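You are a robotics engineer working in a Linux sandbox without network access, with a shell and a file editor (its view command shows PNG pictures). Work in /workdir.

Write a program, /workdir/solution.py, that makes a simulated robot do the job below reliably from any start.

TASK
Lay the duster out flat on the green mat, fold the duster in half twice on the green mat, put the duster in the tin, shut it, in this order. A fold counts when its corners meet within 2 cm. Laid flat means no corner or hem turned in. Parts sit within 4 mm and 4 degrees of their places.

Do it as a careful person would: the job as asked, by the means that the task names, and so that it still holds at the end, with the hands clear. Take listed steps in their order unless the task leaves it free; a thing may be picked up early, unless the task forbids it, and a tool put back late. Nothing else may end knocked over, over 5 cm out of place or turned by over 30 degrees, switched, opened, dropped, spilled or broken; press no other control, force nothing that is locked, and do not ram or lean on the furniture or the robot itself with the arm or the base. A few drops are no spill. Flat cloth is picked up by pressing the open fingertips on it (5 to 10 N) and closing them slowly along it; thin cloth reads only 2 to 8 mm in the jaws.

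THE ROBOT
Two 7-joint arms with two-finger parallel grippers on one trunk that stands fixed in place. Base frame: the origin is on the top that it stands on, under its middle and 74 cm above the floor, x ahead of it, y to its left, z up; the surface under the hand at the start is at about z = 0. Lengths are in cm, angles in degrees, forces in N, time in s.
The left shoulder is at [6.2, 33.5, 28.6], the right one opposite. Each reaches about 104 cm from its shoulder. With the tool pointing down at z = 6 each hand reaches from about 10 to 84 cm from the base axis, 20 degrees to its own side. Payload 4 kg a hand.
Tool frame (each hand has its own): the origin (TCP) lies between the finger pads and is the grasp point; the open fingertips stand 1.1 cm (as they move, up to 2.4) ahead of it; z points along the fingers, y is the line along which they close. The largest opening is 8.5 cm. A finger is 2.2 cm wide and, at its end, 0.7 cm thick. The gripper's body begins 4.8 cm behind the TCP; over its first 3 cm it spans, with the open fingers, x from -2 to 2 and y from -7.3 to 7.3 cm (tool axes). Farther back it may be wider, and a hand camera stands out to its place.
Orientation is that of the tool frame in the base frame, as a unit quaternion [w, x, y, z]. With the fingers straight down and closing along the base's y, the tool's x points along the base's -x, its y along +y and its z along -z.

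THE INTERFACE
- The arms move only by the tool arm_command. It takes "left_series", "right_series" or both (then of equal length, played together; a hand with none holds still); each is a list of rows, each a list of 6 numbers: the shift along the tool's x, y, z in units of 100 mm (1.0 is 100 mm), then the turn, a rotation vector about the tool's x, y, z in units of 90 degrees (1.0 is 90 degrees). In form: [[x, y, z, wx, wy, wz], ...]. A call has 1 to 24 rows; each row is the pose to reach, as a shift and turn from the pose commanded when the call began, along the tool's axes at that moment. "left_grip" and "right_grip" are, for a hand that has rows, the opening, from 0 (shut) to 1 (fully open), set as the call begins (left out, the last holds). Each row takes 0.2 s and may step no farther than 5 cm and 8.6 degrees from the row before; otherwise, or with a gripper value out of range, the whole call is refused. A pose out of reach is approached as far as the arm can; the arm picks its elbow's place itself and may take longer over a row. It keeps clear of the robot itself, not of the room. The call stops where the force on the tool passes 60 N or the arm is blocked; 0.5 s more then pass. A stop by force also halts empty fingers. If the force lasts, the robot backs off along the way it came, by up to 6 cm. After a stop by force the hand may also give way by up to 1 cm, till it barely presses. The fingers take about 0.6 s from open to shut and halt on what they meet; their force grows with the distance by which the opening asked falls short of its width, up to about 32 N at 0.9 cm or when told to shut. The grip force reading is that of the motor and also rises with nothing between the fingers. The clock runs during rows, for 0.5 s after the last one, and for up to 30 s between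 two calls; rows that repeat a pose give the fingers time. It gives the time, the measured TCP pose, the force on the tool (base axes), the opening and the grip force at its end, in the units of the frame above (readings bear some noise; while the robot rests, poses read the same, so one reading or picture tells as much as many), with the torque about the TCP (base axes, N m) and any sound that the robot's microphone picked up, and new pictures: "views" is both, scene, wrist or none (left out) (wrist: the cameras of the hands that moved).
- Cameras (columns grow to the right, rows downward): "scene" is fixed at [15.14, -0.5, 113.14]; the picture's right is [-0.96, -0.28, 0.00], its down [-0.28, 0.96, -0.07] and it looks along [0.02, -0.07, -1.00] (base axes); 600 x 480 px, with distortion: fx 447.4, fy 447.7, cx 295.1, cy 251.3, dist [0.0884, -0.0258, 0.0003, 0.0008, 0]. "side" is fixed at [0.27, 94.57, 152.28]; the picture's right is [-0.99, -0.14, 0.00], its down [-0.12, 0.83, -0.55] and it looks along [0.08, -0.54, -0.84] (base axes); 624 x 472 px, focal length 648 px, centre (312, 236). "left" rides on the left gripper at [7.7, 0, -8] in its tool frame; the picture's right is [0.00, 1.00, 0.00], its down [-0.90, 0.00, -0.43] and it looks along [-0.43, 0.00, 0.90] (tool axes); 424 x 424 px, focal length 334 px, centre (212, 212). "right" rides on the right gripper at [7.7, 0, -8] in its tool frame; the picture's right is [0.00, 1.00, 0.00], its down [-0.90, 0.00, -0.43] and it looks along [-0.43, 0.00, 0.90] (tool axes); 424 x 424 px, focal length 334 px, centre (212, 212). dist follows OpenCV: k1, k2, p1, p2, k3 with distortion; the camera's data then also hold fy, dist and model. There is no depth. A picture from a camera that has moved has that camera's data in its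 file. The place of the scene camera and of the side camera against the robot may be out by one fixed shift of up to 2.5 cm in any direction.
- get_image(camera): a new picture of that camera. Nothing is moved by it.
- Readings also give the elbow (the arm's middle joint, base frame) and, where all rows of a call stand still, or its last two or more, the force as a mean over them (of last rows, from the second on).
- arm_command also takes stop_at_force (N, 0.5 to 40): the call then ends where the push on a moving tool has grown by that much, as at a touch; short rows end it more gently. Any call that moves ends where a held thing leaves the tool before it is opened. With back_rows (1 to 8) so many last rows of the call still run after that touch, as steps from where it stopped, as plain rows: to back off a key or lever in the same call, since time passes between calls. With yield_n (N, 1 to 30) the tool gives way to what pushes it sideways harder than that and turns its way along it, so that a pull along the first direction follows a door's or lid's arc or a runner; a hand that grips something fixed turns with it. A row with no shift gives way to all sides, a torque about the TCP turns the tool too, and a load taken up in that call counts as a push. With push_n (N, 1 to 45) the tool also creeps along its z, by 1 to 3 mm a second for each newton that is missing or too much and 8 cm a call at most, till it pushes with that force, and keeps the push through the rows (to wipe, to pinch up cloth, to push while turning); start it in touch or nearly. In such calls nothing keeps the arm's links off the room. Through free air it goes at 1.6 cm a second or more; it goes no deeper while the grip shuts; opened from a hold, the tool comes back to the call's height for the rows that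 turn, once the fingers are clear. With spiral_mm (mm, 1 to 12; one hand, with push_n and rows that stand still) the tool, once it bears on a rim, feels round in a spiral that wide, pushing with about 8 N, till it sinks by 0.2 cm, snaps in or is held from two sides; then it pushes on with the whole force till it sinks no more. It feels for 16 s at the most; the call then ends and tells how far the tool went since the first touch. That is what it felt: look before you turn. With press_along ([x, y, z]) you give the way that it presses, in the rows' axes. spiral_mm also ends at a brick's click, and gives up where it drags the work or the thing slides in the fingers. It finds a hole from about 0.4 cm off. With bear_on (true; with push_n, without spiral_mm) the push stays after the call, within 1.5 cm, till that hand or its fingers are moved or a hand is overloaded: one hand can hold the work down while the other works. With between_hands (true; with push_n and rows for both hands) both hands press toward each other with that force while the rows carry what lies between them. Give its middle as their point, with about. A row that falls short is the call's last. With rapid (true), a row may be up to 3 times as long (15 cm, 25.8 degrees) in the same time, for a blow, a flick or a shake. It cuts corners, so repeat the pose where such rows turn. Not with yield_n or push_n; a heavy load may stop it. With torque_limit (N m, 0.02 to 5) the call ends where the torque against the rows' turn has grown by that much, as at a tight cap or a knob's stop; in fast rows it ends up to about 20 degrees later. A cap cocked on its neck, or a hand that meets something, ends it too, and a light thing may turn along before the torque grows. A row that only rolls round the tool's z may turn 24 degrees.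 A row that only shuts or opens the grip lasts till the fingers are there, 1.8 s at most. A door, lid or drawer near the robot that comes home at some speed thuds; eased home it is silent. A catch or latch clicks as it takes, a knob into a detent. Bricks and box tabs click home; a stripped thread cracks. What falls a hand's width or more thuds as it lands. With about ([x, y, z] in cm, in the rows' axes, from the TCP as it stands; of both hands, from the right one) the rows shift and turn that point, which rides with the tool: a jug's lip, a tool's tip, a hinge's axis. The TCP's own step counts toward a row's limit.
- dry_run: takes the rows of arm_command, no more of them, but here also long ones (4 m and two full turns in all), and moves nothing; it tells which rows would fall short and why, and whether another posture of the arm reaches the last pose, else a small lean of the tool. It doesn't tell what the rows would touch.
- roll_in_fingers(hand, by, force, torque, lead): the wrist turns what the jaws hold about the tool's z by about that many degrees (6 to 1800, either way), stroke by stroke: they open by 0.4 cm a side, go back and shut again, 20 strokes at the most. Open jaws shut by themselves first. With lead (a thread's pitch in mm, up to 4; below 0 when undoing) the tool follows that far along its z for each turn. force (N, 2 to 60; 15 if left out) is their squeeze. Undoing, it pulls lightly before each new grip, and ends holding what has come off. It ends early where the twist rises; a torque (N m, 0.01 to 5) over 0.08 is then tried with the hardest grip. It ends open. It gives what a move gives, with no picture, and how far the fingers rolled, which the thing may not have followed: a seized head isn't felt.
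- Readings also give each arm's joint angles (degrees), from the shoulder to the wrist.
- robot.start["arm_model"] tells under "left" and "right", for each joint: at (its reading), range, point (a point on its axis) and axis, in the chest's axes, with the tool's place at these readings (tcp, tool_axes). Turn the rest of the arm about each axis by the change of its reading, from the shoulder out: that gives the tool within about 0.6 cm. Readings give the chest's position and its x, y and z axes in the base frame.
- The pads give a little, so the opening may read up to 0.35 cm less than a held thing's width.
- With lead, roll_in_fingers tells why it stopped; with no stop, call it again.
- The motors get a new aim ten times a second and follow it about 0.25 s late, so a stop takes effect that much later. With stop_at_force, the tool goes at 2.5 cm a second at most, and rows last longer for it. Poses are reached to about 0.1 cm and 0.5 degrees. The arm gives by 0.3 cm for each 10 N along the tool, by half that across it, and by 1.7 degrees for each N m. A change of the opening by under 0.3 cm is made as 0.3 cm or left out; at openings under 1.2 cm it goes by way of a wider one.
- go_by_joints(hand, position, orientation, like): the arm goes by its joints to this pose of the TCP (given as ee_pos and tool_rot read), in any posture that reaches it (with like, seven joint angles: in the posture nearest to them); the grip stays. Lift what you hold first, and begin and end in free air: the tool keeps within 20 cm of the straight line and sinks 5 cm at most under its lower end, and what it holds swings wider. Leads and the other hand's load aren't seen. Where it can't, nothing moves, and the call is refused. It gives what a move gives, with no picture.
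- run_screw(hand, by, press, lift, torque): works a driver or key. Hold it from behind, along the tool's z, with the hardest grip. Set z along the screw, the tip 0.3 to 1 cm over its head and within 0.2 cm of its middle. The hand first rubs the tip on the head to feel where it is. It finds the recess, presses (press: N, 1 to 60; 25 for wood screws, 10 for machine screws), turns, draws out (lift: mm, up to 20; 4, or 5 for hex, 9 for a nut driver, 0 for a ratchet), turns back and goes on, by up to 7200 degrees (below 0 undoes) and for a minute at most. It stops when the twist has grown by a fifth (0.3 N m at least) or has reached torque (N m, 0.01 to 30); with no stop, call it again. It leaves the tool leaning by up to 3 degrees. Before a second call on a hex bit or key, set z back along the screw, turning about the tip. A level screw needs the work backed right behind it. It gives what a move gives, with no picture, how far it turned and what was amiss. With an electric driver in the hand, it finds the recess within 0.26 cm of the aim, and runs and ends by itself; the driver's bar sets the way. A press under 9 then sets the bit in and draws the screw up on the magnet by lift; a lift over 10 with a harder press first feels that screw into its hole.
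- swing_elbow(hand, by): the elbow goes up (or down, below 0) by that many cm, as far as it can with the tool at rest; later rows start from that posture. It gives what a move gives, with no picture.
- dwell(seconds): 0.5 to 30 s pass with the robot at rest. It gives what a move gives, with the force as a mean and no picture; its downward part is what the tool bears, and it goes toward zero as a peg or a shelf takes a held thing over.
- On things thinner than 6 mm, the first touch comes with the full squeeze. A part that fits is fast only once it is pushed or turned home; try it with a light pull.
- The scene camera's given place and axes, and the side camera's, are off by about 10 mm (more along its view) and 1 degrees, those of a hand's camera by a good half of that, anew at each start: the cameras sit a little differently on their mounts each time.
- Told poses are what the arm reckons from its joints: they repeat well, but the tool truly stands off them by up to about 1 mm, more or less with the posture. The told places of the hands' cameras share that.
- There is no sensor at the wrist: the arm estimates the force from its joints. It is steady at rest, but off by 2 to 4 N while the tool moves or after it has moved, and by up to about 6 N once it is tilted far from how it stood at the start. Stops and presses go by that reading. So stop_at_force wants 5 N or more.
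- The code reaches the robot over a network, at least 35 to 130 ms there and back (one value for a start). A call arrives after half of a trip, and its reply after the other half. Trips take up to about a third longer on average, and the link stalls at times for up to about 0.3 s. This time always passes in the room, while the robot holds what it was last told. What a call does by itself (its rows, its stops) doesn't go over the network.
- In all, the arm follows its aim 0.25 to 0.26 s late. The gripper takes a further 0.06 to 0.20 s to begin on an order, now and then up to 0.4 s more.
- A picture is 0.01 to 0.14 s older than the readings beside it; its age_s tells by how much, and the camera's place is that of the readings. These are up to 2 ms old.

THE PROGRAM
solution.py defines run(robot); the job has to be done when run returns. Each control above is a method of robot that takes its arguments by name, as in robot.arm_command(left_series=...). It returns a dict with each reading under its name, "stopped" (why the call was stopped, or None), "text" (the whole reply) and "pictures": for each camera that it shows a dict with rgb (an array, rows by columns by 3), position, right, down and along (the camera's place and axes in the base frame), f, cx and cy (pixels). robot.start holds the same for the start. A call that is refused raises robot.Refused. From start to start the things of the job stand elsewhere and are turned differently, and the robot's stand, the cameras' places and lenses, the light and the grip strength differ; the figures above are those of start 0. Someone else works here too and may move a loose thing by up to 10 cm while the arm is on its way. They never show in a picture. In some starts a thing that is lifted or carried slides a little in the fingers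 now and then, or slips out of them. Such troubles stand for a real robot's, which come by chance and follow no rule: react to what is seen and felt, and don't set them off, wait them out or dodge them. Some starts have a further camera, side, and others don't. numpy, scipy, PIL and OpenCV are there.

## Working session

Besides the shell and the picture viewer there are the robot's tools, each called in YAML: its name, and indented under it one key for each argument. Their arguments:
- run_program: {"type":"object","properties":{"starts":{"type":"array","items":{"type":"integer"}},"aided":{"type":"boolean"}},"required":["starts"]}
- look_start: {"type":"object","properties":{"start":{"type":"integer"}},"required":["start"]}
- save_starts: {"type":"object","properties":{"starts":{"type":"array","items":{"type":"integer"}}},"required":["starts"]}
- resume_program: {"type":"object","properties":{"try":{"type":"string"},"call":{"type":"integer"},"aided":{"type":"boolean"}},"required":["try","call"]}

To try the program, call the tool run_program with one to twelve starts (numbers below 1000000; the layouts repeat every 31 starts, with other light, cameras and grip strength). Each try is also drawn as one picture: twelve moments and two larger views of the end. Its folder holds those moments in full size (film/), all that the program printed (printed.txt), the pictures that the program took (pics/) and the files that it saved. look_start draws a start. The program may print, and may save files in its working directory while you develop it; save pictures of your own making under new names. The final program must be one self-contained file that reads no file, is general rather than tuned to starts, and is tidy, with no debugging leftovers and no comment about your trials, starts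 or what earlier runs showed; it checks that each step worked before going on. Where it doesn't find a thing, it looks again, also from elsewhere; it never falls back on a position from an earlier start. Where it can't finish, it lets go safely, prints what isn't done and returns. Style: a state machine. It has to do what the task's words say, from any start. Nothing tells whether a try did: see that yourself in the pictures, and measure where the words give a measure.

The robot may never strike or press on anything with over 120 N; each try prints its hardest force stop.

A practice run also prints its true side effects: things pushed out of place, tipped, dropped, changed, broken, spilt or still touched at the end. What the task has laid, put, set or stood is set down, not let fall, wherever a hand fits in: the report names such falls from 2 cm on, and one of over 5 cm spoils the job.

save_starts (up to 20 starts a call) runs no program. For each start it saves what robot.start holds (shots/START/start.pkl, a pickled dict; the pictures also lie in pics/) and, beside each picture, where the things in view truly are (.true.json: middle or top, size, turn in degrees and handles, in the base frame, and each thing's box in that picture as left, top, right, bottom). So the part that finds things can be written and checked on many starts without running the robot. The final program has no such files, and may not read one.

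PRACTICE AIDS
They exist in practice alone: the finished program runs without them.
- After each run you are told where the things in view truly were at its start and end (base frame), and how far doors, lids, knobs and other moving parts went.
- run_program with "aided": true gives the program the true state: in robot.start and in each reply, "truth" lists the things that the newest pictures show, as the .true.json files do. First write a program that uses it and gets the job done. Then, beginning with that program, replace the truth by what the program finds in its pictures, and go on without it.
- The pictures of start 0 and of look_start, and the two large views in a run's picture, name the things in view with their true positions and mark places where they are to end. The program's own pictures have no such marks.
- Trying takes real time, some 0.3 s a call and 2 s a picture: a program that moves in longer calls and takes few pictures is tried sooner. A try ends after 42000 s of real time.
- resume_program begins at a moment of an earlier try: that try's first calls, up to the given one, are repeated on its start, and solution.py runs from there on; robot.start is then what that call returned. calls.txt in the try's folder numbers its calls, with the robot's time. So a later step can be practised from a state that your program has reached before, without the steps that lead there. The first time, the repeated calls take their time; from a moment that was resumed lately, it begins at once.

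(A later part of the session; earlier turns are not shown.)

```bash
cd /workdir; for n in 0 1 2 4 14; do echo "== $n"; awk '/STATE fold_twice/{f=1} f' runs/fake_start$n/log.txt | grep -E 'margin|>>|PRINT|==' | cut -c1-170 | head -30; done
```

```text
== 0
  margin 8.7 at 0 of 12 {'right': [22.0, 11.0, 36.0, 60.0, -10.0, -17.0]}
== find_duster [.] -> Outline(a0.504 open1.00 [Tip([31.1, 1.0] 135 q1.00) Tip([31.0, 28.9] -135 q0.99) Tip([17.0, 28.9] -44 q0.99) Tip([17.0, 1.1] 46 q1.00)])
== misfit [R([24.0, 14.99] 0.0 [14.1, 27.8] t0.0)] -> [0.08 0.08]
>> V2 2 8.5 0 3 -1 1
  margin 2.5 at 10 of 11 {'right': [23.0, -6.0, 8.0, 3.0, 13.0, -25.0]}
>> take [. left [29.9, 3.1, 0.6, 90.0, 6.0, 12.0] Tip([31.0, 3.1] 180 q0.00) [1.10 3.60 7.50 90 0 0.01]]
  margin 3.7 at 17 of 18 {'left': [30.0, 1.0, 12.0, 90.0, 6.0, 12.0]}
== hover [. left [29.9, 3.1, 0.6, 90.0, 6.0, 12.0] 3.60] -> Outline(a0.096 open0.48 [Tip([31.0, 1.2] 137 q0.95)])
== differs [] -> False
== pinch [. left [29.9, 3.1, 0.6, 90.0, 6.0, 12.0] 3.60 7.50 180.00] -> True
  margin 4.7 at 0 of 11 {'left': [26.0, 5.0, 8.0, 90.0, 22.0, 20.0]}
  margin 0.6 at 3 of 6 {'right': [23.0, 2.0, 3.0, 5.0, 14.0, -44.0]}
  margin -1.1 at 4 of 5 {'right': [23.0, 6.0, 3.0, 5.0, 14.0, -44.0]}
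  margin -0.6 at 0 of 3 {'right': [23.0, 6.0, 2.0, 5.0, 14.0, -44.0]}
  margin -0.1 at 0 of 3 {'right': [23.0, 5.0, 2.0, 5.0, 14.0, -44.0]}
  margin 0.3 at 0 of 3 {'right': [23.0, 5.0, 2.0, 5.0, 14.0, -44.0]}
  margin 0.6 at 0 of 3 {'right': [23.0, 4.0, 1.0, 5.0, 14.0, -44.0]}
  margin 0.3 at 1 of 7 {'left': [28.0, 3.0, 3.0, 90.0, 22.0, 20.0]}
  margin 0.5 at 0 of 2 {'left': [28.0, 3.0, 3.0, 90.0, 22.0, 20.0]}
== pinch -> scooped 1.2
  margin 2.6 at 0 of 12 {'right': [23.0, 15.0, 10.0, 1.0, 13.0, -5.0]}
  margin 5.2 at 10 of 11 {'right': [23.0, 26.0, 2.0, -1.0, 13.0, 13.0]}
  margin 4.3 at 7 of 8 {'right': [23.0, 31.0, 1.0, 0.0, 0.0, 0.0]}
== 1
  margin 9.0 at 0 of 10 {'right': [24.0, 11.0, 36.0, 90.0, -0.0, -20.0]}
== find_duster [.] -> Outline(a0.505 open1.00 [Tip([31.1, 1.1] 137 q1.00) Tip([31.0, 29.0] -135 q1.00) Tip([17.0, 29.0] -45 q1.00) Tip([17.0, 1.1] 45 q1.00)])
== misfit [R([24.0, 15.05] 0.0 [14.1, 27.8] t0.0)] -> [0.05 0.05]
>> V1 1.5 4.4 4.6 -0.4 11
  margin 8.9 at 13 of 14 {'right': [46.0, -36.0, 24.0, 0.0, 0.0, 0.0]}
>> take [. left [22.5, 27.6, 0.7, 0.0, 20.0, 0.0] Tip([22.5, 29.0] -90 q0.00) [1.40 4.40 9 90 0 0.28]]
  margin 1.6 at 11 of 12 {'left': [17.0, 28.0, 12.0, 0.0, 20.0, 0.0]}
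== hover [. left [22.5, 27.6, 0.7, 0.0, 20.0, 0.0] 4.40] -> Outline(a0.092 open0.48 [Tip([17.0, 28.9] -45 q0.99)])
== differs [] -> False
== pinch -> True
  margin 1.8 at 2 of 8 {'left': [22.0, 20.0, 8.0, 0.0, 16.0, -5.0]}
  margin 2.7 at 3 of 8 {'left': [22.0, 10.0, 8.0, 0.0, 0.0, -17.0]}
  margin 4.0 at 0 of 9 {'left': [22.0, -0.0, 1.0, 0.0, 0.0, 0.0]}
== 2
  margin 7.8 at 0 of 12 {'right': [25.0, 11.0, 36.0, 105.0, 5.0, -19.0]}
== find_duster [.] -> Outline(a0.504 open1.00 [Tip([31.0, 1.0] 134 q1.00) Tip([31.0, 28.9] -135 q0.99) Tip([17.0, 28.9] -46 q1.00) Tip([17.0, 1.1] 46 q1.00)])
== misfit [R([24.0, 15.0] 0.0 [14.1, 27.8] t0.0)] -> [0.09 0.06]
>> V3 28 -0.2 1.0 7
>> take [Pair(c2.8 along0 {right:Tip([17.0, 15.0] 0 q0.00) left:Tip([31.0, 15.0] 180 q0.00)} {left:[29.0, 15.0, 0.4, 0.0, 4.0, 0.0] right:[19.0, 15.0, 0.5, 0.0, -10.0, -0
  margin 6.4 at 15 of 16 {'right': [13.0, 15.0, 12.0, 0.0, 0.0, 0.0]}
== hover [. right [18.0, 15.0, 0.5, 0.0, 0.0, 0.0] 3.60] -> Outline(a0.145 open0.36 [])
  margin 4.7 at 6 of 7 {'right': [18.0, 15.0, 2.0, 0.0, -28.0, -0.0]}
== pinch -> saddle 1.2
>> take [. left [29.0, 15.0, 0.4, 0.0, 4.0, 0.0] Tip([31.0, 15.0] 180 q0.00) [2.00 3.60 7.50 0 0.00 0.00]]
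== hover [. left [29.0, 15.0, 0.4, 0.0, 4.0, 0.0] 3.60] -> Outline(a0.278 open0.29 [])
== pinch [. left [29.0, 15.0, 0.4, 0.0, 4.0, 0.0] 3.60 7.50 None] -> True
  margin 2.4 at 6 of 7 {'left': [29.0, 15.0, 15.0, 0.0, 24.0, 0.0], 'right': [19.0, 15.0, 15.0, 0.0, -16.0, -0.0]}
  margin 2.2 at 8 of 12 {'left': [24.0, 16.0, 15.0, 50.0, 22.0, 17.0], 'right': [17.0, 8.0, 15.0, 50.0, -6.0, -15.0]}
  margin 2.0 at 8 of 23 {'left': [29.0, 17.0, 1.0, 90.0, 33.0, 24.0], 'right': [29.0, 7.0, 1.0, 90.0, 25.0, -16.0]}
>> release [Pair(c2.8 along90 {right:Tip([17.0, 15.0] 0 q0.00) left:Tip([31.0, 15.0] 180 q0.00)} {left:[29.0, 15.0, 0.4, 0.0, 4.0, 0.0] right:[19.0, 15.0, 0.5, 0.0, -10.0
== 4
  margin 8.7 at 0 of 12 {'right': [21.0, 12.0, 36.0, 45.0, -14.0, -14.0]}
== find_duster [.] -> Outline(a0.505 open1.00 [Tip([30.9, 1.0] 131 q0.99) Tip([31.0, 29.0] -131 q0.99) Tip([16.8, 29.0] -45 q0.93) Tip([16.8, 1.1] 41 q1.00)])
== misfit [R([24.0, 15.0] 0.0 [14.1, 27.8] t0.0)] -> [0.08 0.11]
>> V1 2.7 4.4 4.6 -0.4 11
  margin 8.9 at 15 of 16 {'right': [46.0, -36.0, 24.0, 0.0, 0.0, 0.0]}
>> take [. left [21.3, 27.5, 0.7, 0.0, 20.0, 0.0] Tip([21.3, 28.9] -90 q0.00) [1.40 4.40 9 90 0 0.28]]
  margin 2.1 at 8 of 10 {'left': [19.0, 28.0, 12.0, 0.0, 20.0, 0.0]}
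== hover [. left [21.3, 27.5, 0.7, 0.0, 20.0, 0.0] 4.40] -> Outline(a0.110 open0.48 [Tip([17.0, 28.9] -45 q0.99)])
== differs [] -> False
== pinch -> True
  margin 2.1 at 2 of 8 {'left': [21.0, 20.0, 8.0, 0.0, 16.0, -5.0]}
  margin 2.3 at 3 of 8 {'left': [21.0, 10.0, 8.0, 0.0, 0.0, -17.0]}
  margin 4.0 at 0 of 9 {'left': [21.0, -0.0, 1.0, 0.0, 0.0, 0.0]}
== 14
  margin 8.7 at 0 of 12 {'right': [21.0, 12.0, 36.0, 45.0, -14.0, -14.0]}
== find_duster [.] -> Outline(a0.505 open1.00 [Tip([30.9, 1.0] 131 q0.99) Tip([30.9, 29.0] -131 q0.99) Tip([16.8, 29.1] -45 q0.91) Tip([16.8, 1.1] 41 q1.00)])
== misfit [R([24.01, 15.0] 0.0 [14.1, 27.8] t0.0)] -> [0.08 0.11]
>> V3 22 0 1.3 7
>> take [Pair(c2.8 along-0 {right:Tip([16.9, 15.0] 0 q0.00) left:Tip([31.0, 15.0] 180 q0.00)} {left:[29.0, 15.0, 0.4, 0.0, 4.0, 0.0] right:[18.9, 15.0, 0.5, 0.0, -10.0, -
  margin 6.4 at 7 of 8 {'right': [13.0, 15.0, 12.0, 0.0, 0.0, 0.0]}
== hover [. right [17.9, 15.0, 0.5, 0.0, 0.0, 0.0] 3.60] -> Outline(a0.142 open0.36 [])
== pinch -> saddle 1.2
>> take [. left [29.0, 15.0, 0.4, 0.0, 4.0, 0.0] Tip([31.0, 15.0] 180 q0.00) [2.00 3.60 7.50 0 0.00 0.00]]
== hover [. left [29.0, 15.0, 0.4, 0.0, 4.0, 0.0] 3.60] -> Outline(a0.285 open0.28 [])
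== pinch [. left [29.0, 15.0, 0.4, 0.0, 4.0, 0.0] 3.60 7.50 None] -> True
  margin 2.5 at 4 of 8 {'left': [29.0, 15.0, 15.0, 0.0, 32.0, -0.0], 'right': [19.0, 15.0, 15.0, 0.0, -16.0, 0.0]}
  margin 2.1 at 7 of 10 {'left': [23.0, 16.0, 15.0, 50.0, 22.0, 17.0], 'right': [17.0, 8.0, 15.0, 50.0, -6.0, -15.0]}
  margin 2.1 at 11 of 27 {'left': [29.0, 17.0, 1.0, 110.0, 33.0, 24.0], 'right': [29.0, 7.0, 1.0, 90.0, 25.0, -16.0]}
>> release [Pair(c2.8 along90 {right:Tip([16.9, 15.0] 0 q0.00) left:Tip([31.0, 15.0] 180 q0.00)} {left:[29.0, 15.0, 0.4, 0.0, 4.0, 0.0] right:[18.9, 15.0, 0.5, 0.0, -10.0
```

run_program:
  starts: [0,1,2,3,4,5,7,21,14,9,19,6]
  aided: true

```text
start 0: the program ran to its end; ended at 391 s after 190 calls; force stops 0; side effects: none; picture: runs/036_start0/film.png
truly, at the start (base frame, cm): duster middle [10.2, -13.2, 2.0], its own corners [[6.0, -10.5, 0.1], [10.5, -23.5, 0.1], [14.7, -23.5, 0.1], [12.4, -1.9, 0.3]], 33% lying open; green mat top [15.0, 17.0, 0.2], turned -90.0 degrees; tin top [44.9, -7.2, 0.4], turned 54.0 degrees; tin middle [44.9, -7.2, 2.5], turned 54.0 degrees; tin lid middle [33.5, -42.2, 1.8], turned 7.0 degrees
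truly, at the end (base frame, cm): duster middle [48.1, -17.9, 1.7], its own corners [[49.7, -8.3, 0.6], [49.9, -8.1, 0.5], [44.1, -15.2, 6.7], [41.7, -15.7, 5.9]], 29% lying open; green mat top [15.0, 17.0, 0.2], turned -90.0 degrees; tin top [51.0, -17.3, 0.4], turned 53.0 degrees; tin middle [51.0, -17.3, 2.5], turned 53.0 degrees; tin lid middle [33.5, -42.2, 1.8], turned 7.0 degrees; red battery cover middle [17.5, 64.0, 2.4], turned -90.0 degrees; keypad phone leaflet middle [43.4, 64.0, 13.3], turned -90.0 degrees; new screen middle [24.0, 46.5, 1.3], turned -90.0 degrees; screen rest middle [23.5, 46.5, 0.6], turned -90.0 degrees; yellow scrap tray middle [8.0, 45.5, 1.3], turned -90.0 degrees
ENOUGH

start 1: the program ran to its end; ended at 541 s after 284 calls; force stops 0; side effects: none; picture: runs/036_start1/film.png
truly, at the start (base frame, cm): duster middle [5.0, -14.7, 1.8], its own corners [[0.4, -10.9, 0.1], [0.7, -24.5, 0.1], [6.0, -25.1, 3.4], [10.7, -6.0, 0.1]], 35% lying open; green mat top [15.0, 17.0, 0.2], turned -90.0 degrees; tin top [43.7, -6.2, 0.5], turned 14.0 degrees; tin middle [43.8, -6.2, 2.6], turned 14.0 degrees; tin lid middle [40.9, -32.4, 1.8], turned -85.0 degrees
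truly, at the end (base frame, cm): duster middle [54.2, -6.6, 1.2], its own corners [[45.5, -2.0, 0.5], [54.5, -4.5, 0.5], [48.1, 0.1, 1.0], [47.2, -2.3, 0.7]], 27% lying open; green mat top [15.0, 17.0, 0.2], turned -90.0 degrees; tin top [53.9, -6.0, 0.4], turned 0.0 degrees; tin middle [53.9, -6.0, 2.5], turned 0.0 degrees; tin lid middle [40.9, -32.4, 1.8], turned -85.0 degrees; red battery cover middle [17.5, 64.0, 2.4], turned -90.0 degrees; inner frame middle [17.5, 64.0, 2.4], turned -90.0 degrees; keypad phone leaflet middle [43.4, 64.0, 13.3], turned -90.0 degrees; new screen middle [24.0, 46.5, 1.3], turned -90.0 degrees; screen rest middle [23.5, 46.5, 0.6], turned -90.0 degrees; yellow scrap tray middle [8.0, 45.5, 1.3], turned -90.0 degrees
ENOUGH

start 2: the program ran to its end; ended at 442 s after 228 calls; force stops 0; side effects: none; picture: runs/036_start2/film.png
truly, at the start (base frame, cm): duster middle [5.7, -14.9, 1.7], its own corners [[2.1, -11.6, 0.1], [3.3, -24.8, 0.1], [6.3, -25.8, 1.2], [14.4, -6.0, 0.1]], 36% lying open; green mat top [15.0, 17.0, 0.2], turned -90.0 degrees; tin top [42.1, -11.9, 0.4], turned -159.0 degrees; tin middle [42.1, -11.9, 2.5], turned -159.0 degrees; tin lid middle [27.0, -42.7, 1.8], turned 136.0 degrees
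truly, at the end (base frame, cm): duster middle [45.5, -15.5, 2.8], its own corners [[42.7, -7.8, 0.7], [44.1, -18.6, 0.5], [37.1, -18.0, 0.5], [43.8, -6.7, 2.1]], 28% lying open; green mat top [15.0, 17.0, 0.2], turned -90.0 degrees; tin top [46.2, -19.8, 0.4], turned -159.0 degrees; tin middle [46.2, -19.8, 2.5], turned -159.0 degrees; tin lid middle [27.0, -42.7, 1.8], turned 136.0 degrees; red battery cover middle [17.5, 64.0, 2.4], turned -90.0 degrees; inner frame middle [17.5, 64.0, 2.4], turned -90.0 degrees; keypad phone leaflet middle [43.4, 64.0, 13.3], turned -90.0 degrees; new screen middle [24.0, 46.5, 1.3], turned -90.0 degrees; screen rest middle [23.5, 46.5, 0.6], turned -90.0 degrees; yellow scrap tray middle [8.0, 45.5, 1.3], turned -90.0 degrees
ENOUGH

start 3: the program ran to its end; ended at 423 s after 197 calls; force stops 0; side effects: none; picture: runs/036_start3/film.png
truly, at the start (base frame, cm): duster middle [9.8, -16.3, 1.7], its own corners [[6.0, -12.4, 0.1], [7.4, -27.2, 0.3], [13.6, -26.5, 0.1], [16.1, -3.4, 0.2]], 40% lying open; green mat top [15.0, 17.0, 0.2], turned -90.0 degrees; tin top [40.0, -9.5, 0.4], turned 107.0 degrees; tin middle [40.0, -9.5, 2.5], turned 107.0 degrees; tin lid middle [31.8, -34.5, 1.8], turned 77.0 degrees
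truly, at the end (base frame, cm): duster middle [53.6, -9.9, 0.9], its own corners [[46.5, -15.9, 1.3], [45.2, -15.8, 0.8], [48.4, -16.6, 0.6], [48.1, -16.4, 0.5]], 27% lying open; green mat top [15.0, 17.0, 0.2], turned -90.0 degrees; tin top [54.2, -9.4, 0.4], turned 90.0 degrees; tin middle [54.2, -9.4, 2.5], turned 90.0 degrees; tin lid middle [31.8, -34.5, 1.8], turned 77.0 degrees; keypad phone leaflet middle [43.4, 64.0, 13.3], turned -90.0 degrees; new screen middle [24.0, 46.5, 1.3], turned -90.0 degrees; screen rest middle [23.5, 46.5, 0.6], turned -90.0 degrees; yellow scrap tray middle [8.0, 45.5, 1.3], turned -90.0 degrees
ENOUGH

start 4: the program ran to its end; ended at 398 s after 200 calls; force stops 0; side effects: none; picture: runs/036_start4/film.png
truly, at the start (base frame, cm): duster middle [9.5, -15.5, 1.7], its own corners [[5.4, -13.0, 0.1], [11.1, -24.6, 0.6], [14.1, -25.8, 0.5], [13.3, -2.4, 0.1]], 39% lying open; green mat top [15.0, 17.0, 0.2], turned -90.0 degrees; tin top [41.3, -15.0, 0.4], turned -140.0 degrees; tin middle [41.3, -15.0, 2.5], turned -140.0 degrees; tin lid middle [27.8, -41.8, 1.8], turned -78.0 degrees
truly, at the end (base frame, cm): duster middle [46.7, -20.7, 0.9], its own corners [[46.3, -29.6, 0.5], [46.5, -29.7, 0.6], [46.1, -29.9, 1.1], [46.0, -27.8, 3.5]], 26% lying open; green mat top [15.0, 17.0, 0.2], turned -90.0 degrees; tin top [47.4, -21.1, 0.4], turned -141.0 degrees; tin middle [47.4, -21.1, 2.5], turned -141.0 degrees; tin lid middle [27.8, -41.8, 1.8], turned -78.0 degrees; red battery cover middle [17.5, 64.0, 2.4], turned -90.0 degrees; inner frame middle [17.5, 64.0, 2.4], turned -90.0 degrees; keypad phone leaflet middle [43.4, 64.0, 13.3], turned -90.0 degrees; new screen middle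 [24.0, 46.5, 1.3], turned -90.0 degrees; screen rest middle [23.5, 46.5, 0.6], turned -90.0 degrees; yellow scrap tray middle [8.0, 45.5, 1.3], turned -90.0 degrees
spread: the duster slipped out of the fingers
ENOUGH

start 5: the program ran to its end; ended at 454 s after 230 calls; force stops 0; side effects: none; picture: runs/036_start5/film.png
truly, at the start (base frame, cm): duster middle [7.7, -16.3, 1.8], its own corners [[2.5, -15.2, 0.1], [7.8, -26.5, 0.1], [8.5, -26.4, 0.5], [12.1, -3.9, 0.1]], 30% lying open; green mat top [15.0, 17.0, 0.2], turned -90.0 degrees; tin top [45.0, -8.5, 0.4], turned -13.0 degrees; tin middle [45.0, -8.5, 2.5], turned -13.0 degrees; tin lid middle [37.2, -36.5, 1.8], turned -63.0 degrees
truly, at the end (base frame, cm): duster middle [51.0, -7.2, 2.1], its own corners [[43.0, -0.9, 1.6], [45.7, -13.8, 0.5], [49.2, -16.5, 1.2], [42.8, -7.8, 8.2]], 31% lying open; green mat top [15.0, 17.0, 0.2], turned -90.0 degrees; tin top [53.1, -8.7, 0.4], turned -1.0 degrees; tin middle [53.1, -8.7, 2.5], turned -1.0 degrees; tin lid middle [37.2, -36.5, 1.8], turned -63.0 degrees; red battery cover middle [17.5, 64.0, 2.4], turned -90.0 degrees; keypad phone leaflet middle [43.4, 64.0, 13.3], turned -90.0 degrees; new screen middle [24.0, 46.5, 1.3], turned -90.0 degrees; screen rest middle [23.5, 46.5, 0.6], turned -90.0 degrees; yellow scrap tray middle [8.0, 45.5, 1.3], turned -90.0 degrees
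ENOUGH

start 7: the program ran to its end; ended at 427 s after 211 calls; force stops 0; side effects: none; picture: runs/036_start7/film.png
truly, at the start (base frame, cm): duster middle [9.1, -15.8, 1.7], its own corners [[3.7, -15.0, 0.1], [9.0, -26.4, 0.1], [13.0, -25.5, 0.3], [14.0, -2.2, 0.5]], 38% lying open; green mat top [15.0, 17.0, 0.2], turned -90.0 degrees; tin top [48.3, -1.7, 0.4], turned 23.0 degrees; tin middle [48.3, -1.7, 2.5], turned 23.0 degrees; tin lid middle [38.9, -34.9, 1.8], turned 36.0 degrees
truly, at the end (base frame, cm): duster middle [54.6, -1.5, 1.0], its own corners [[48.0, 3.6, 0.8], [50.4, 5.8, 0.7], [47.1, 4.9, 0.6], [47.7, 3.2, 0.5]], 27% lying open; green mat top [15.0, 17.0, 0.2], turned -90.0 degrees; tin top [54.5, -1.6, 0.4], turned 0.0 degrees; tin middle [54.5, -1.6, 2.5], turned 0.0 degrees; tin lid middle [38.9, -34.9, 1.8], turned 36.0 degrees; red battery cover middle [17.5, 64.0, 2.4], turned -90.0 degrees; inner frame middle [17.5, 64.0, 2.4], turned -90.0 degrees; keypad phone leaflet middle [43.4, 64.0, 13.3], turned -90.0 degrees; new screen middle [24.0, 46.5, 1.3], turned -90.0 degrees; screen rest middle [23.5, 46.5, 0.6], turned -90.0 degrees; yellow scrap tray middle [8.0, 45.5, 1.3], turned -90.0 degrees
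ENOUGH

start 21: the program ran to its end; ended at 526 s after 268 calls; force stops 0; side effects: none; picture: runs/036_start21/film.png
truly, at the start (base frame, cm): duster middle [9.9, -14.8, 1.7], its own corners [[5.4, -10.1, 0.1], [6.1, -22.1, 1.2], [11.0, -24.4, 3.0], [14.9, -2.1, 0.1]], 35% lying open; green mat top [15.0, 17.0, 0.2], turned -90.0 degrees; tin top [45.0, -9.9, 0.4], turned 134.0 degrees; tin middle [45.0, -9.9, 2.5], turned 134.0 degrees; tin lid middle [42.0, -38.3, 1.8], turned 36.0 degrees
truly, at the end (base frame, cm): duster middle [49.9, -9.8, 2.3], its own corners [[44.3, -1.6, 1.8], [40.8, -11.7, 0.1], [42.1, -6.1, 5.5], [56.3, -6.5, 0.5]], 31% lying open; green mat top [15.0, 17.0, 0.2], turned -90.0 degrees; tin top [53.1, -9.9, 0.4], turned 90.0 degrees; tin middle [53.1, -9.9, 2.5], turned 90.0 degrees; tin lid middle [42.0, -38.3, 1.8], turned 36.0 degrees; red battery cover middle [17.5, 64.0, 2.4], turned -90.0 degrees; keypad phone leaflet middle [43.4, 64.0, 13.3], turned -90.0 degrees; new screen middle [24.0, 46.5, 1.3], turned -90.0 degrees; screen rest middle [23.5, 46.5, 0.6], turned -90.0 degrees; yellow scrap tray middle [8.0, 45.5, 1.3], turned -90.0 degrees
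ENOUGH

start 14: the program ran to its end; ended at 453 s after 229 calls; force stops 0; side effects: none; picture: runs/036_start14/film.png
truly, at the start (base frame, cm): duster middle [11.2, -17.8, 1.9], its own corners [[6.4, -14.6, 0.1], [10.1, -27.7, 0.6], [17.0, -27.5, 0.2], [15.0, -5.8, 0.2]], 35% lying open; green mat top [15.0, 17.0, 0.2], turned -90.0 degrees; tin top [42.4, -2.8, 0.5], turned -135.0 degrees; tin middle [42.5, -2.8, 2.6], turned -135.0 degrees; tin lid middle [23.4, -43.1, 1.8], turned 97.0 degrees
truly, at the end (base frame, cm): duster middle [50.7, -18.8, 1.3], its own corners [[49.2, -28.7, 0.5], [46.9, -23.5, 0.5], [52.1, -27.6, 1.3], [48.5, -28.5, 0.6]], 26% lying open; green mat top [15.0, 17.0, 0.2], turned -90.0 degrees; tin top [50.6, -18.8, 0.4], turned -135.0 degrees; tin middle [50.6, -18.8, 2.5], turned -135.0 degrees; tin lid middle [23.4, -43.1, 1.8], turned 97.0 degrees; red battery cover middle [17.5, 64.0, 2.4], turned -90.0 degrees; inner frame middle [17.5, 64.0, 2.4], turned -90.0 degrees; keypad phone leaflet middle [43.4, 64.0, 13.3], turned -90.0 degrees; new screen middle [24.0, 46.5, 1.3], turned -90.0 degrees; screen rest middle [23.5, 46.5, 0.6], turned -90.0 degrees; yellow scrap tray middle [8.0, 45.5, 1.3], turned -90.0 degrees
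ENOUGH

start 9: the program ran to its end; ended at 515 s after 260 calls; force stops 0; side effects: none; picture: runs/036_start9/film.png
truly, at the start (base frame, cm): duster middle [10.0, -14.5, 1.8], its own corners [[5.1, -11.8, 0.1], [12.5, -23.7, 0.1], [12.6, -24.7, 0.1], [13.1, -2.9, 0.3]], 33% lying open; green mat top [15.0, 17.0, 0.2], turned -90.0 degrees; tin top [43.8, -10.2, 0.4], turned -142.0 degrees; tin middle [43.8, -10.2, 2.5], turned -142.0 degrees; tin lid middle [36.9, -37.2, 1.8], turned -91.0 degrees
truly, at the end (base frame, cm): duster middle [54.0, -10.7, 0.9], its own corners [[57.6, -3.9, 1.3], [61.0, -6.6, 2.3], [61.4, -4.4, 0.8], [61.2, -4.5, 0.5]], 27% lying open; green mat top [15.0, 17.0, 0.2], turned -90.0 degrees; tin top [54.0, -10.3, 0.4], turned 179.0 degrees; tin middle [54.0, -10.3, 2.5], turned 179.0 degrees; tin lid middle [36.9, -37.2, 1.8], turned -91.0 degrees; keypad phone leaflet middle [43.4, 64.0, 13.3], turned -90.0 degrees; new screen middle [24.0, 46.5, 1.3], turned -90.0 degrees; screen rest middle [23.5, 46.5, 0.6], turned -90.0 degrees; yellow scrap tray middle [8.0, 45.5, 1.3], turned -90.0 degrees
fold_twice: the duster does not come into the fingers
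ENOUGH

start 19: the program ran to its end; ended at 419 s after 203 calls; force stops 0; side effects: none; picture: runs/036_start19/film.png
truly, at the start (base frame, cm): duster middle [11.2, -17.8, 1.9], its own corners [[6.4, -14.6, 0.1], [10.1, -27.7, 0.6], [17.0, -27.5, 0.2], [15.0, -5.8, 0.2]], 35% lying open; green mat top [15.0, 17.0, 0.2], turned -90.0 degrees; tin top [32.1, -17.3, 0.4], turned -89.0 degrees; tin middle [32.1, -17.3, 2.5], turned -89.0 degrees; tin lid middle [29.7, -44.0, 1.8], turned 13.0 degrees
truly, at the end (base frame, cm): duster middle [40.3, -20.7, 0.9], its own corners [[33.9, -27.4, 0.5], [34.3, -27.9, 0.6], [36.1, -29.2, 0.5], [35.3, -27.5, 0.8]], 27% lying open; green mat top [15.0, 17.0, 0.2], turned -90.0 degrees; tin top [40.0, -21.1, 0.4], turned -90.0 degrees; tin middle [40.0, -21.1, 2.5], turned -90.0 degrees; tin lid middle [29.7, -44.0, 1.8], turned 13.0 degrees; keypad phone leaflet middle [43.4, 64.0, 13.3], turned -90.0 degrees; new screen middle [24.0, 46.5, 1.3], turned -90.0 degrees; screen rest middle [23.5, 46.5, 0.6], turned -90.0 degrees; yellow scrap tray middle [8.0, 45.5, 1.3], turned -90.0 degrees
ENOUGH

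start 6: the program ran to its end; ended at 429 s after 203 calls; force stops 0; side effects: none; picture: runs/036_start6/film.png
truly, at the start (base frame, cm): duster middle [9.7, -14.6, 1.7], its own corners [[7.0, -12.4, 0.1], [9.1, -23.9, 0.1], [10.9, -25.6, 0.1], [14.6, -5.8, 0.1]], 33% lying open; green mat top [15.0, 17.0, 0.2], turned -90.0 degrees; tin top [38.6, -15.1, 0.4], turned -76.0 degrees; tin middle [38.6, -15.1, 2.5], turned -76.0 degrees; tin lid middle [33.2, -42.3, 1.8], turned 5.0 degrees
truly, at the end (base frame, cm): duster middle [40.7, -21.5, 0.9], its own corners [[34.8, -14.4, 1.2], [35.4, -13.3, 0.6], [34.5, -15.1, 0.7], [35.8, -16.2, 0.6]], 26% lying open; green mat top [15.0, 17.0, 0.2], turned -90.0 degrees; tin top [40.7, -21.1, 0.4], turned -90.0 degrees; tin middle [40.7, -21.1, 2.5], turned -90.0 degrees; tin lid middle [33.2, -42.3, 1.8], turned 5.0 degrees; red battery cover middle [17.5, 64.0, 2.4], turned -90.0 degrees; inner frame middle [17.5, 64.0, 2.4], turned -90.0 degrees; red faceplate middle [17.5, 64.0, 1.9], turned -90.0 degrees; keypad phone leaflet middle [43.4, 64.0, 13.3], turned -90.0 degrees; new screen middle [24.0, 46.5, 1.3], turned -90.0 degrees; screen rest middle [23.5, 46.5, 0.6], turned -90.0 degrees; yellow scrap tray middle [8.0, 45.5, 1.3], turned -90.0 degrees
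ENOUGH
```

run_program:
  starts: [8,10,12,13,16,17,18,20,22,24,25,26]
  aided: true

```text
start 8: the program ran to its end; ended at 417 s after 205 calls; force stops 0; side effects: none; picture: runs/037_start8/film.png
truly, at the start (base frame, cm): duster middle [9.6, -16.4, 2.0], its own corners [[4.8, -12.3, 0.2], [8.7, -26.4, 0.5], [11.3, -25.2, 2.4], [14.7, -4.0, 0.2]], 33% lying open; green mat top [15.0, 17.0, 0.2], turned -90.0 degrees; tin top [34.8, -1.2, 0.6], turned 165.0 degrees; tin middle [34.8, -1.2, 2.7], turned 165.0 degrees; tin lid middle [37.7, -36.8, 1.8], turned -156.0 degrees
truly, at the end (base frame, cm): duster middle [52.6, 1.3, 0.8], its own corners [[46.2, 7.1, 1.1], [46.7, 8.3, 0.8], [46.2, 8.2, 0.7], [46.5, 8.4, 0.5]], 26% lying open; green mat top [15.0, 17.0, 0.2], turned -90.0 degrees; tin top [52.9, 0.9, 0.4], turned -180.0 degrees; tin middle [52.9, 0.9, 2.5], turned -180.0 degrees; tin lid middle [37.7, -36.8, 1.8], turned -156.0 degrees; keypad phone leaflet middle [43.4, 64.0, 13.3], turned -90.0 degrees; new screen middle [24.0, 46.5, 1.3], turned -90.0 degrees; screen rest middle [23.5, 46.5, 0.6], turned -90.0 degrees; yellow scrap tray middle [8.0, 45.5, 1.3], turned -90.0 degrees
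ENOUGH

start 10: the program ran to its end; ended at 390 s after 189 calls; force stops 0; side effects: none; picture: runs/037_start10/film.png
truly, at the start (base frame, cm): duster middle [7.4, -15.2, 1.6], its own corners [[7.5, -13.6, 0.1], [4.7, -24.4, 0.4], [7.4, -26.1, 0.1], [15.8, -4.5, 0.1]], 36% lying open; green mat top [15.0, 17.0, 0.2], turned -90.0 degrees; tin top [42.0, -10.4, 0.4], turned 20.0 degrees; tin middle [42.0, -10.4, 2.5], turned 20.0 degrees; tin lid middle [32.5, -38.0, 1.8], turned -82.0 degrees
truly, at the end (base frame, cm): duster middle [51.4, -18.6, 0.9], its own corners [[42.6, -15.6, 0.5], [41.9, -16.2, 0.5], [42.6, -16.3, 0.9], [43.8, -15.4, 1.5]], 27% lying open; green mat top [15.0, 17.0, 0.2], turned -90.0 degrees; tin top [50.1, -18.4, 0.4], turned 20.0 degrees; tin middle [50.1, -18.4, 2.5], turned 20.0 degrees; tin lid middle [32.5, -38.0, 1.8], turned -82.0 degrees; keypad phone leaflet middle [43.4, 64.0, 13.3], turned -90.0 degrees; new screen middle [24.0, 46.5, 1.3], turned -90.0 degrees; screen rest middle [23.5, 46.5, 0.6], turned -90.0 degrees; yellow scrap tray middle [8.0, 45.5, 1.3], turned -90.0 degrees
ENOUGH

start 12: the program ran to its end; ended at 491 s after 260 calls; force stops 0; side effects: none; picture: runs/037_start12/film.png
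truly, at the start (base frame, cm): duster middle [9.6, -16.7, 1.7], its own corners [[4.2, -14.1, 0.1], [10.2, -26.0, 0.5], [14.6, -26.5, 0.1], [15.7, -4.3, 0.1]], 40% lying open; green mat top [15.0, 17.0, 0.2], turned -90.0 degrees; tin top [46.4, -12.5, 0.4], turned 16.0 degrees; tin middle [46.4, -12.5, 2.5], turned 16.0 degrees; tin lid middle [38.1, -39.3, 1.8], turned 62.0 degrees
truly, at the end (base frame, cm): duster middle [51.7, -18.8, 1.5], its own corners [[56.8, -19.9, 0.5], [55.4, -21.5, 0.5], [42.7, -15.5, 1.1], [43.6, -13.4, 0.6]], 25% lying open; green mat top [15.0, 17.0, 0.2], turned -90.0 degrees; tin top [50.6, -18.4, 0.4], turned 16.0 degrees; tin middle [50.6, -18.4, 2.5], turned 16.0 degrees; tin lid middle [38.1, -39.3, 1.8], turned 62.0 degrees; keypad phone leaflet middle [43.4, 64.0, 13.3], turned -90.0 degrees; new screen middle [24.0, 46.5, 1.3], turned -90.0 degrees; screen rest middle [23.5, 46.5, 0.6], turned -90.0 degrees; yellow scrap tray middle [8.0, 45.5, 1.3], turned -90.0 degrees
fold_twice: no saddle
ENOUGH

start 13: the program ran to its end; ended at 392 s after 190 calls; force stops 0; side effects: none; picture: runs/037_start13/film.png
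truly, at the start (base frame, cm): duster middle [11.0, -14.7, 1.9], its own corners [[5.2, -12.3, 0.1], [7.0, -22.9, 2.4], [15.6, -25.1, 0.7], [14.3, -2.1, 0.1]], 37% lying open; green mat top [15.0, 17.0, 0.2], turned -90.0 degrees; tin top [45.9, -3.6, 0.4], turned 78.0 degrees; tin middle [45.9, -3.6, 2.5], turned 78.0 degrees; tin lid middle [37.1, -37.6, 1.8], turned 18.0 degrees
truly, at the end (base frame, cm): duster middle [23.7, 16.6, 1.3], its own corners [[20.3, 9.7, 0.3], [17.5, 10.6, 1.9], [17.3, 28.9, 0.9], [17.4, 29.5, 0.4]], 39% lying open; green mat top [15.0, 17.0, 0.2], turned -90.0 degrees; tin top [54.0, -3.6, 0.4], turned 90.0 degrees; tin middle [54.0, -3.6, 2.5], turned 90.0 degrees; tin lid middle [37.1, -37.6, 1.8], turned 18.0 degrees; red battery cover middle [17.5, 64.0, 2.4], turned -90.0 degrees; inner frame middle [17.5, 64.0, 2.4], turned -90.0 degrees; keypad phone leaflet middle [43.4, 64.0, 13.3], turned -90.0 degrees; new screen middle [24.0, 46.5, 1.3], turned -90.0 degrees; screen rest middle [23.5, 46.5, 0.6], turned -90.0 degrees; yellow scrap tray middle [8.0, 45.5, 1.3], turned -90.0 degrees

start 16: the program ran to its end; ended at 521 s after 269 calls; force stops 0; side effects: none; picture: runs/037_start16/film.png
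truly, at the start (base frame, cm): duster middle [6.5, -16.4, 1.9], its own corners [[2.0, -12.1, 0.1], [3.5, -24.8, 0.2], [3.7, -22.7, 0.3], [14.1, -4.4, 0.2]], 27% lying open; green mat top [15.0, 17.0, 0.2], turned -90.0 degrees; tin top [37.9, -13.7, 0.4], turned 18.0 degrees; tin middle [37.9, -13.7, 2.5], turned 18.0 degrees; tin lid middle [34.2, -42.9, 1.8], turned 23.0 degrees
truly, at the end (base frame, cm): duster middle [47.2, -19.1, 0.9], its own corners [[44.5, -28.6, 0.5], [43.1, -27.5, 0.7], [42.7, -25.7, 1.7], [42.3, -25.7, 0.6]], 27% lying open; green mat top [15.0, 17.0, 0.2], turned -90.0 degrees; tin top [47.9, -19.7, 0.4], turned 17.0 degrees; tin middle [47.9, -19.7, 2.5], turned 17.0 degrees; tin lid middle [34.2, -42.9, 1.8], turned 23.0 degrees; inner frame middle [17.5, 64.0, 2.4], turned -90.0 degrees; keypad phone leaflet middle [43.4, 64.0, 13.3], turned -90.0 degrees; new screen middle [24.0, 46.5, 1.3], turned -90.0 degrees; screen rest middle [23.5, 46.5, 0.6], turned -90.0 degrees; yellow scrap tray middle [8.0, 45.5, 1.3], turned -90.0 degrees
ENOUGH

start 17: the program ran to its end; ended at 448 s after 209 calls; force stops 0; side effects: none; picture: runs/037_start17/film.png
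truly, at the start (base frame, cm): duster middle [5.8, -16.9, 1.6], its own corners [[4.5, -13.2, 0.1], [4.4, -25.8, 0.2], [6.6, -27.1, 0.1], [14.0, -6.1, 0.1]], 34% lying open; green mat top [15.0, 17.0, 0.2], turned -90.0 degrees; tin top [36.8, -12.3, 0.4], turned -82.0 degrees; tin middle [36.8, -12.3, 2.5], turned -82.0 degrees; tin lid middle [41.7, -38.4, 1.8], turned 111.0 degrees
truly, at the end (base frame, cm): duster middle [28.7, 18.1, 1.3], its own corners [[25.9, 18.5, 0.3], [27.2, 1.8, 0.6], [18.4, 13.3, 0.3], [30.0, 26.3, 2.4]], 44% lying open; green mat top [15.0, 17.0, 0.2], turned -90.0 degrees; tin top [53.0, -12.3, 0.4], turned -90.0 degrees; tin middle [53.0, -12.3, 2.5], turned -90.0 degrees; tin lid middle [41.7, -38.4, 1.8], turned 111.0 degrees; new screen middle [24.0, 46.5, 1.3], turned -90.0 degrees; screen rest middle [23.5, 46.5, 0.6], turned -90.0 degrees; red battery cover middle [17.5, 64.0, 2.4], turned -90.0 degrees; keypad phone leaflet middle [43.4, 64.0, 13.3], turned -90.0 degrees; yellow scrap tray middle [8.0, 45.5, 1.3], turned -90.0 degrees
spread: the duster slipped out of the fingers
spread: the duster slipped out of the fingers
ENOUGH

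start 18: the program ran to its end; ended at 427 s after 206 calls; force stops 0; side effects: none; picture: runs/037_start18/film.png
truly, at the start (base frame, cm): duster middle [5.9, -16.4, 1.6], its own corners [[1.4, -11.7, 0.1], [3.3, -25.5, 0.5], [10.5, -27.0, 2.5], [10.3, -3.1, 0.1]], 38% lying open; green mat top [15.0, 17.0, 0.2], turned -90.0 degrees; tin top [48.5, 1.0, 0.4], turned -90.0 degrees; tin middle [48.5, 1.0, 2.5], turned -90.0 degrees; tin lid middle [31.1, -39.0, 1.8], turned -119.0 degrees
truly, at the end (base frame, cm): duster middle [54.6, 0.0, 1.2], its own corners [[48.8, 4.7, 1.7], [49.3, 5.8, 0.9], [47.8, 8.3, 1.4], [48.1, 5.2, 0.5]], 28% lying open; green mat top [15.0, 17.0, 0.2], turned -90.0 degrees; tin top [54.7, 1.0, 0.4], turned -90.0 degrees; tin middle [54.7, 1.0, 2.5], turned -90.0 degrees; tin lid middle [31.1, -39.0, 1.8], turned -119.0 degrees; red battery cover middle [17.5, 64.0, 2.4], turned -90.0 degrees; inner frame middle [17.5, 64.0, 2.4], turned -90.0 degrees; keypad phone leaflet middle [43.4, 64.0, 13.3], turned -90.0 degrees; new screen middle [24.0, 46.5, 1.3], turned -90.0 degrees; screen rest middle [23.5, 46.5, 0.6], turned -90.0 degrees; yellow scrap tray middle [8.0, 45.5, 1.3], turned -90.0 degrees
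ENOUGH

start 20: the program ran to its end; ended at 557 s after 303 calls; force stops 0; side effects: none; picture: runs/037_start20/film.png
truly, at the start (base frame, cm): duster middle [9.0, -16.4, 1.8], its own corners [[4.9, -11.6, 0.1], [5.7, -23.6, 0.2], [12.4, -27.9, 0.1], [15.7, -4.9, 0.2]], 35% lying open; green mat top [15.0, 17.0, 0.2], turned -90.0 degrees; tin top [48.9, 2.0, 0.4], turned 79.0 degrees; tin middle [48.9, 2.0, 2.5], turned 79.0 degrees; tin lid middle [39.7, -37.2, 1.8], turned -146.0 degrees
truly, at the end (base frame, cm): duster middle [52.9, 2.5, 1.0], its own corners [[45.5, 8.9, 0.5], [45.5, 9.0, 0.9], [45.6, 8.2, 1.1], [50.4, 9.0, 1.8]], 28% lying open; green mat top [15.0, 17.0, 0.2], turned -90.0 degrees; tin top [53.1, 2.0, 0.4], turned 90.0 degrees; tin middle [53.1, 2.0, 2.5], turned 90.0 degrees; tin lid middle [39.7, -37.2, 1.8], turned -146.0 degrees; red battery cover middle [17.5, 64.0, 2.4], turned -90.0 degrees; inner frame middle [17.5, 64.0, 2.4], turned -90.0 degrees; keypad phone leaflet middle [43.4, 64.0, 13.3], turned -90.0 degrees; new screen middle [24.0, 46.5, 1.3], turned -90.0 degrees; screen rest middle [23.5, 46.5, 0.6], turned -90.0 degrees; yellow scrap tray middle [8.0, 45.5, 1.3], turned -90.0 degrees
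ENOUGH

start 22: the program ran to its end; ended at 477 s after 240 calls; force stops 0; side effects: none; picture: runs/037_start22/film.png
truly, at the start (base frame, cm): duster middle [6.4, -16.7, 2.0], its own corners [[4.3, -12.2, 0.1], [3.0, -26.5, 0.1], [9.0, -27.5, 0.1], [12.1, -6.0, 0.1]], 35% lying open; green mat top [15.0, 17.0, 0.2], turned -90.0 degrees; tin top [36.5, -13.7, 0.4], turned 95.0 degrees; tin middle [36.5, -13.7, 2.5], turned 95.0 degrees; tin lid middle [34.8, -42.9, 1.8], turned 176.0 degrees
truly, at the end (base frame, cm): duster middle [41.2, -18.7, 2.6], its own corners [[40.7, -8.2, 1.2], [31.4, -17.3, 0.6], [31.6, -19.0, 1.6], [47.8, -11.8, 7.7]], 31% lying open; green mat top [15.0, 17.0, 0.2], turned -90.0 degrees; tin top [40.4, -21.6, 0.4], turned 95.0 degrees; tin middle [40.4, -21.6, 2.5], turned 95.0 degrees; tin lid middle [34.8, -42.9, 1.8], turned 176.0 degrees; yellow scrap tray middle [8.0, 45.5, 1.3], turned -90.0 degrees
ENOUGH

start 24: the program ran to its end; ended at 538 s after 270 calls; force stops 0; side effects: none; picture: runs/037_start24/film.png
truly, at the start (base frame, cm): duster middle [4.0, -18.0, 2.1], its own corners [[-0.3, -13.9, 0.1], [-0.1, -26.7, 0.2], [2.4, -25.2, 2.5], [12.0, -6.0, 0.2]], 32% lying open; green mat top [15.0, 17.0, 0.2], turned -90.0 degrees; tin top [43.0, -10.1, 0.4], turned -34.0 degrees; tin middle [43.0, -10.1, 2.5], turned -34.0 degrees; tin lid middle [40.7, -40.4, 1.8], turned -155.0 degrees
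truly, at the end (base frame, cm): duster middle [49.1, -18.3, 1.2], its own corners [[46.9, -9.7, 0.7], [48.6, -9.0, 0.6], [47.5, -8.5, 0.5], [50.1, -12.6, 0.5]], 24% lying open; green mat top [15.0, 17.0, 0.2], turned -90.0 degrees; tin top [49.2, -18.2, 0.4], turned -34.0 degrees; tin middle [49.2, -18.2, 2.5], turned -34.0 degrees; tin lid middle [40.7, -40.4, 1.8], turned -155.0 degrees; red battery cover middle [17.5, 64.0, 2.4], turned -90.0 degrees; keypad phone leaflet middle [43.4, 64.0, 13.3], turned -90.0 degrees; new screen middle [24.0, 46.5, 1.3], turned -90.0 degrees; screen rest middle [23.5, 46.5, 0.6], turned -90.0 degrees; yellow scrap tray middle [8.0, 45.5, 1.3], turned -90.0 degrees
fold_twice: the duster does not come into the fingers
ENOUGH

start 25: the program ran to its end; ended at 392 s after 183 calls; force stops 0; side effects: none; picture: runs/037_start25/film.png
truly, at the start (base frame, cm): duster middle [9.7, -16.0, 1.7], its own corners [[5.2, -14.0, 0.1], [11.4, -25.3, 0.6], [14.9, -25.4, 0.1], [15.5, -3.2, 0.4]], 38% lying open; green mat top [15.0, 17.0, 0.2], turned -90.0 degrees; tin top [32.7, -11.5, 0.4], turned 98.0 degrees; tin middle [32.7, -11.5, 2.5], turned 98.0 degrees; tin lid middle [40.5, -36.8, 1.8], turned 87.0 degrees
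truly, at the end (base frame, cm): duster middle [52.7, -12.6, 1.5], its own corners [[56.0, -19.1, 0.5], [46.9, -10.9, 1.5], [44.8, -6.5, 0.5], [46.4, -5.3, 1.0]], 25% lying open; green mat top [15.0, 17.0, 0.2], turned -90.0 degrees; tin top [52.7, -11.8, 0.4], turned 90.0 degrees; tin middle [52.7, -11.8, 2.5], turned 90.0 degrees; tin lid middle [40.5, -36.8, 1.8], turned 87.0 degrees; red battery cover middle [17.5, 64.0, 2.4], turned -90.0 degrees; keypad phone leaflet middle [43.4, 64.0, 13.3], turned -90.0 degrees; new screen middle [24.0, 46.5, 1.3], turned -90.0 degrees; screen rest middle [23.5, 46.5, 0.6], turned -90.0 degrees; yellow scrap tray middle [8.0, 45.5, 1.3], turned -90.0 degrees
ENOUGH

start 26: the program ran to its end; ended at 405 s after 195 calls; force stops 0; side effects: none; picture: runs/037_start26/film.png
truly, at the start (base frame, cm): duster middle [4.6, -17.1, 2.0], its own corners [[0.2, -12.2, 0.1], [1.0, -27.2, 0.1], [7.6, -26.9, 0.1], [11.6, -5.5, 0.2]], 34% lying open; green mat top [15.0, 17.0, 0.2], turned -90.0 degrees; tin top [37.7, -10.6, 0.4], turned 24.0 degrees; tin middle [37.7, -10.6, 2.5], turned 24.0 degrees; tin lid middle [35.0, -40.6, 1.8], turned 131.0 degrees
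truly, at the end (base frame, cm): duster middle [47.7, -19.9, 1.0], its own corners [[39.3, -17.5, 0.8], [39.3, -16.0, 0.7], [39.0, -16.3, 0.6], [44.1, -16.1, 0.5]], 25% lying open; green mat top [15.0, 17.0, 0.2], turned -90.0 degrees; tin top [47.9, -20.5, 0.4], turned 25.0 degrees; tin middle [47.9, -20.5, 2.5], turned 25.0 degrees; tin lid middle [35.0, -40.6, 1.8], turned 131.0 degrees; red battery cover middle [17.5, 64.0, 2.4], turned -90.0 degrees; inner frame middle [17.5, 64.0, 2.4], turned -90.0 degrees; keypad phone leaflet middle [43.4, 64.0, 13.3], turned -90.0 degrees; new screen middle [24.0, 46.5, 1.3], turned -90.0 degrees; screen rest middle [23.5, 46.5, 0.6], turned -90.0 degrees; yellow scrap tray middle [8.0, 45.5, 1.3], turned -90.0 degrees
ENOUGH
```

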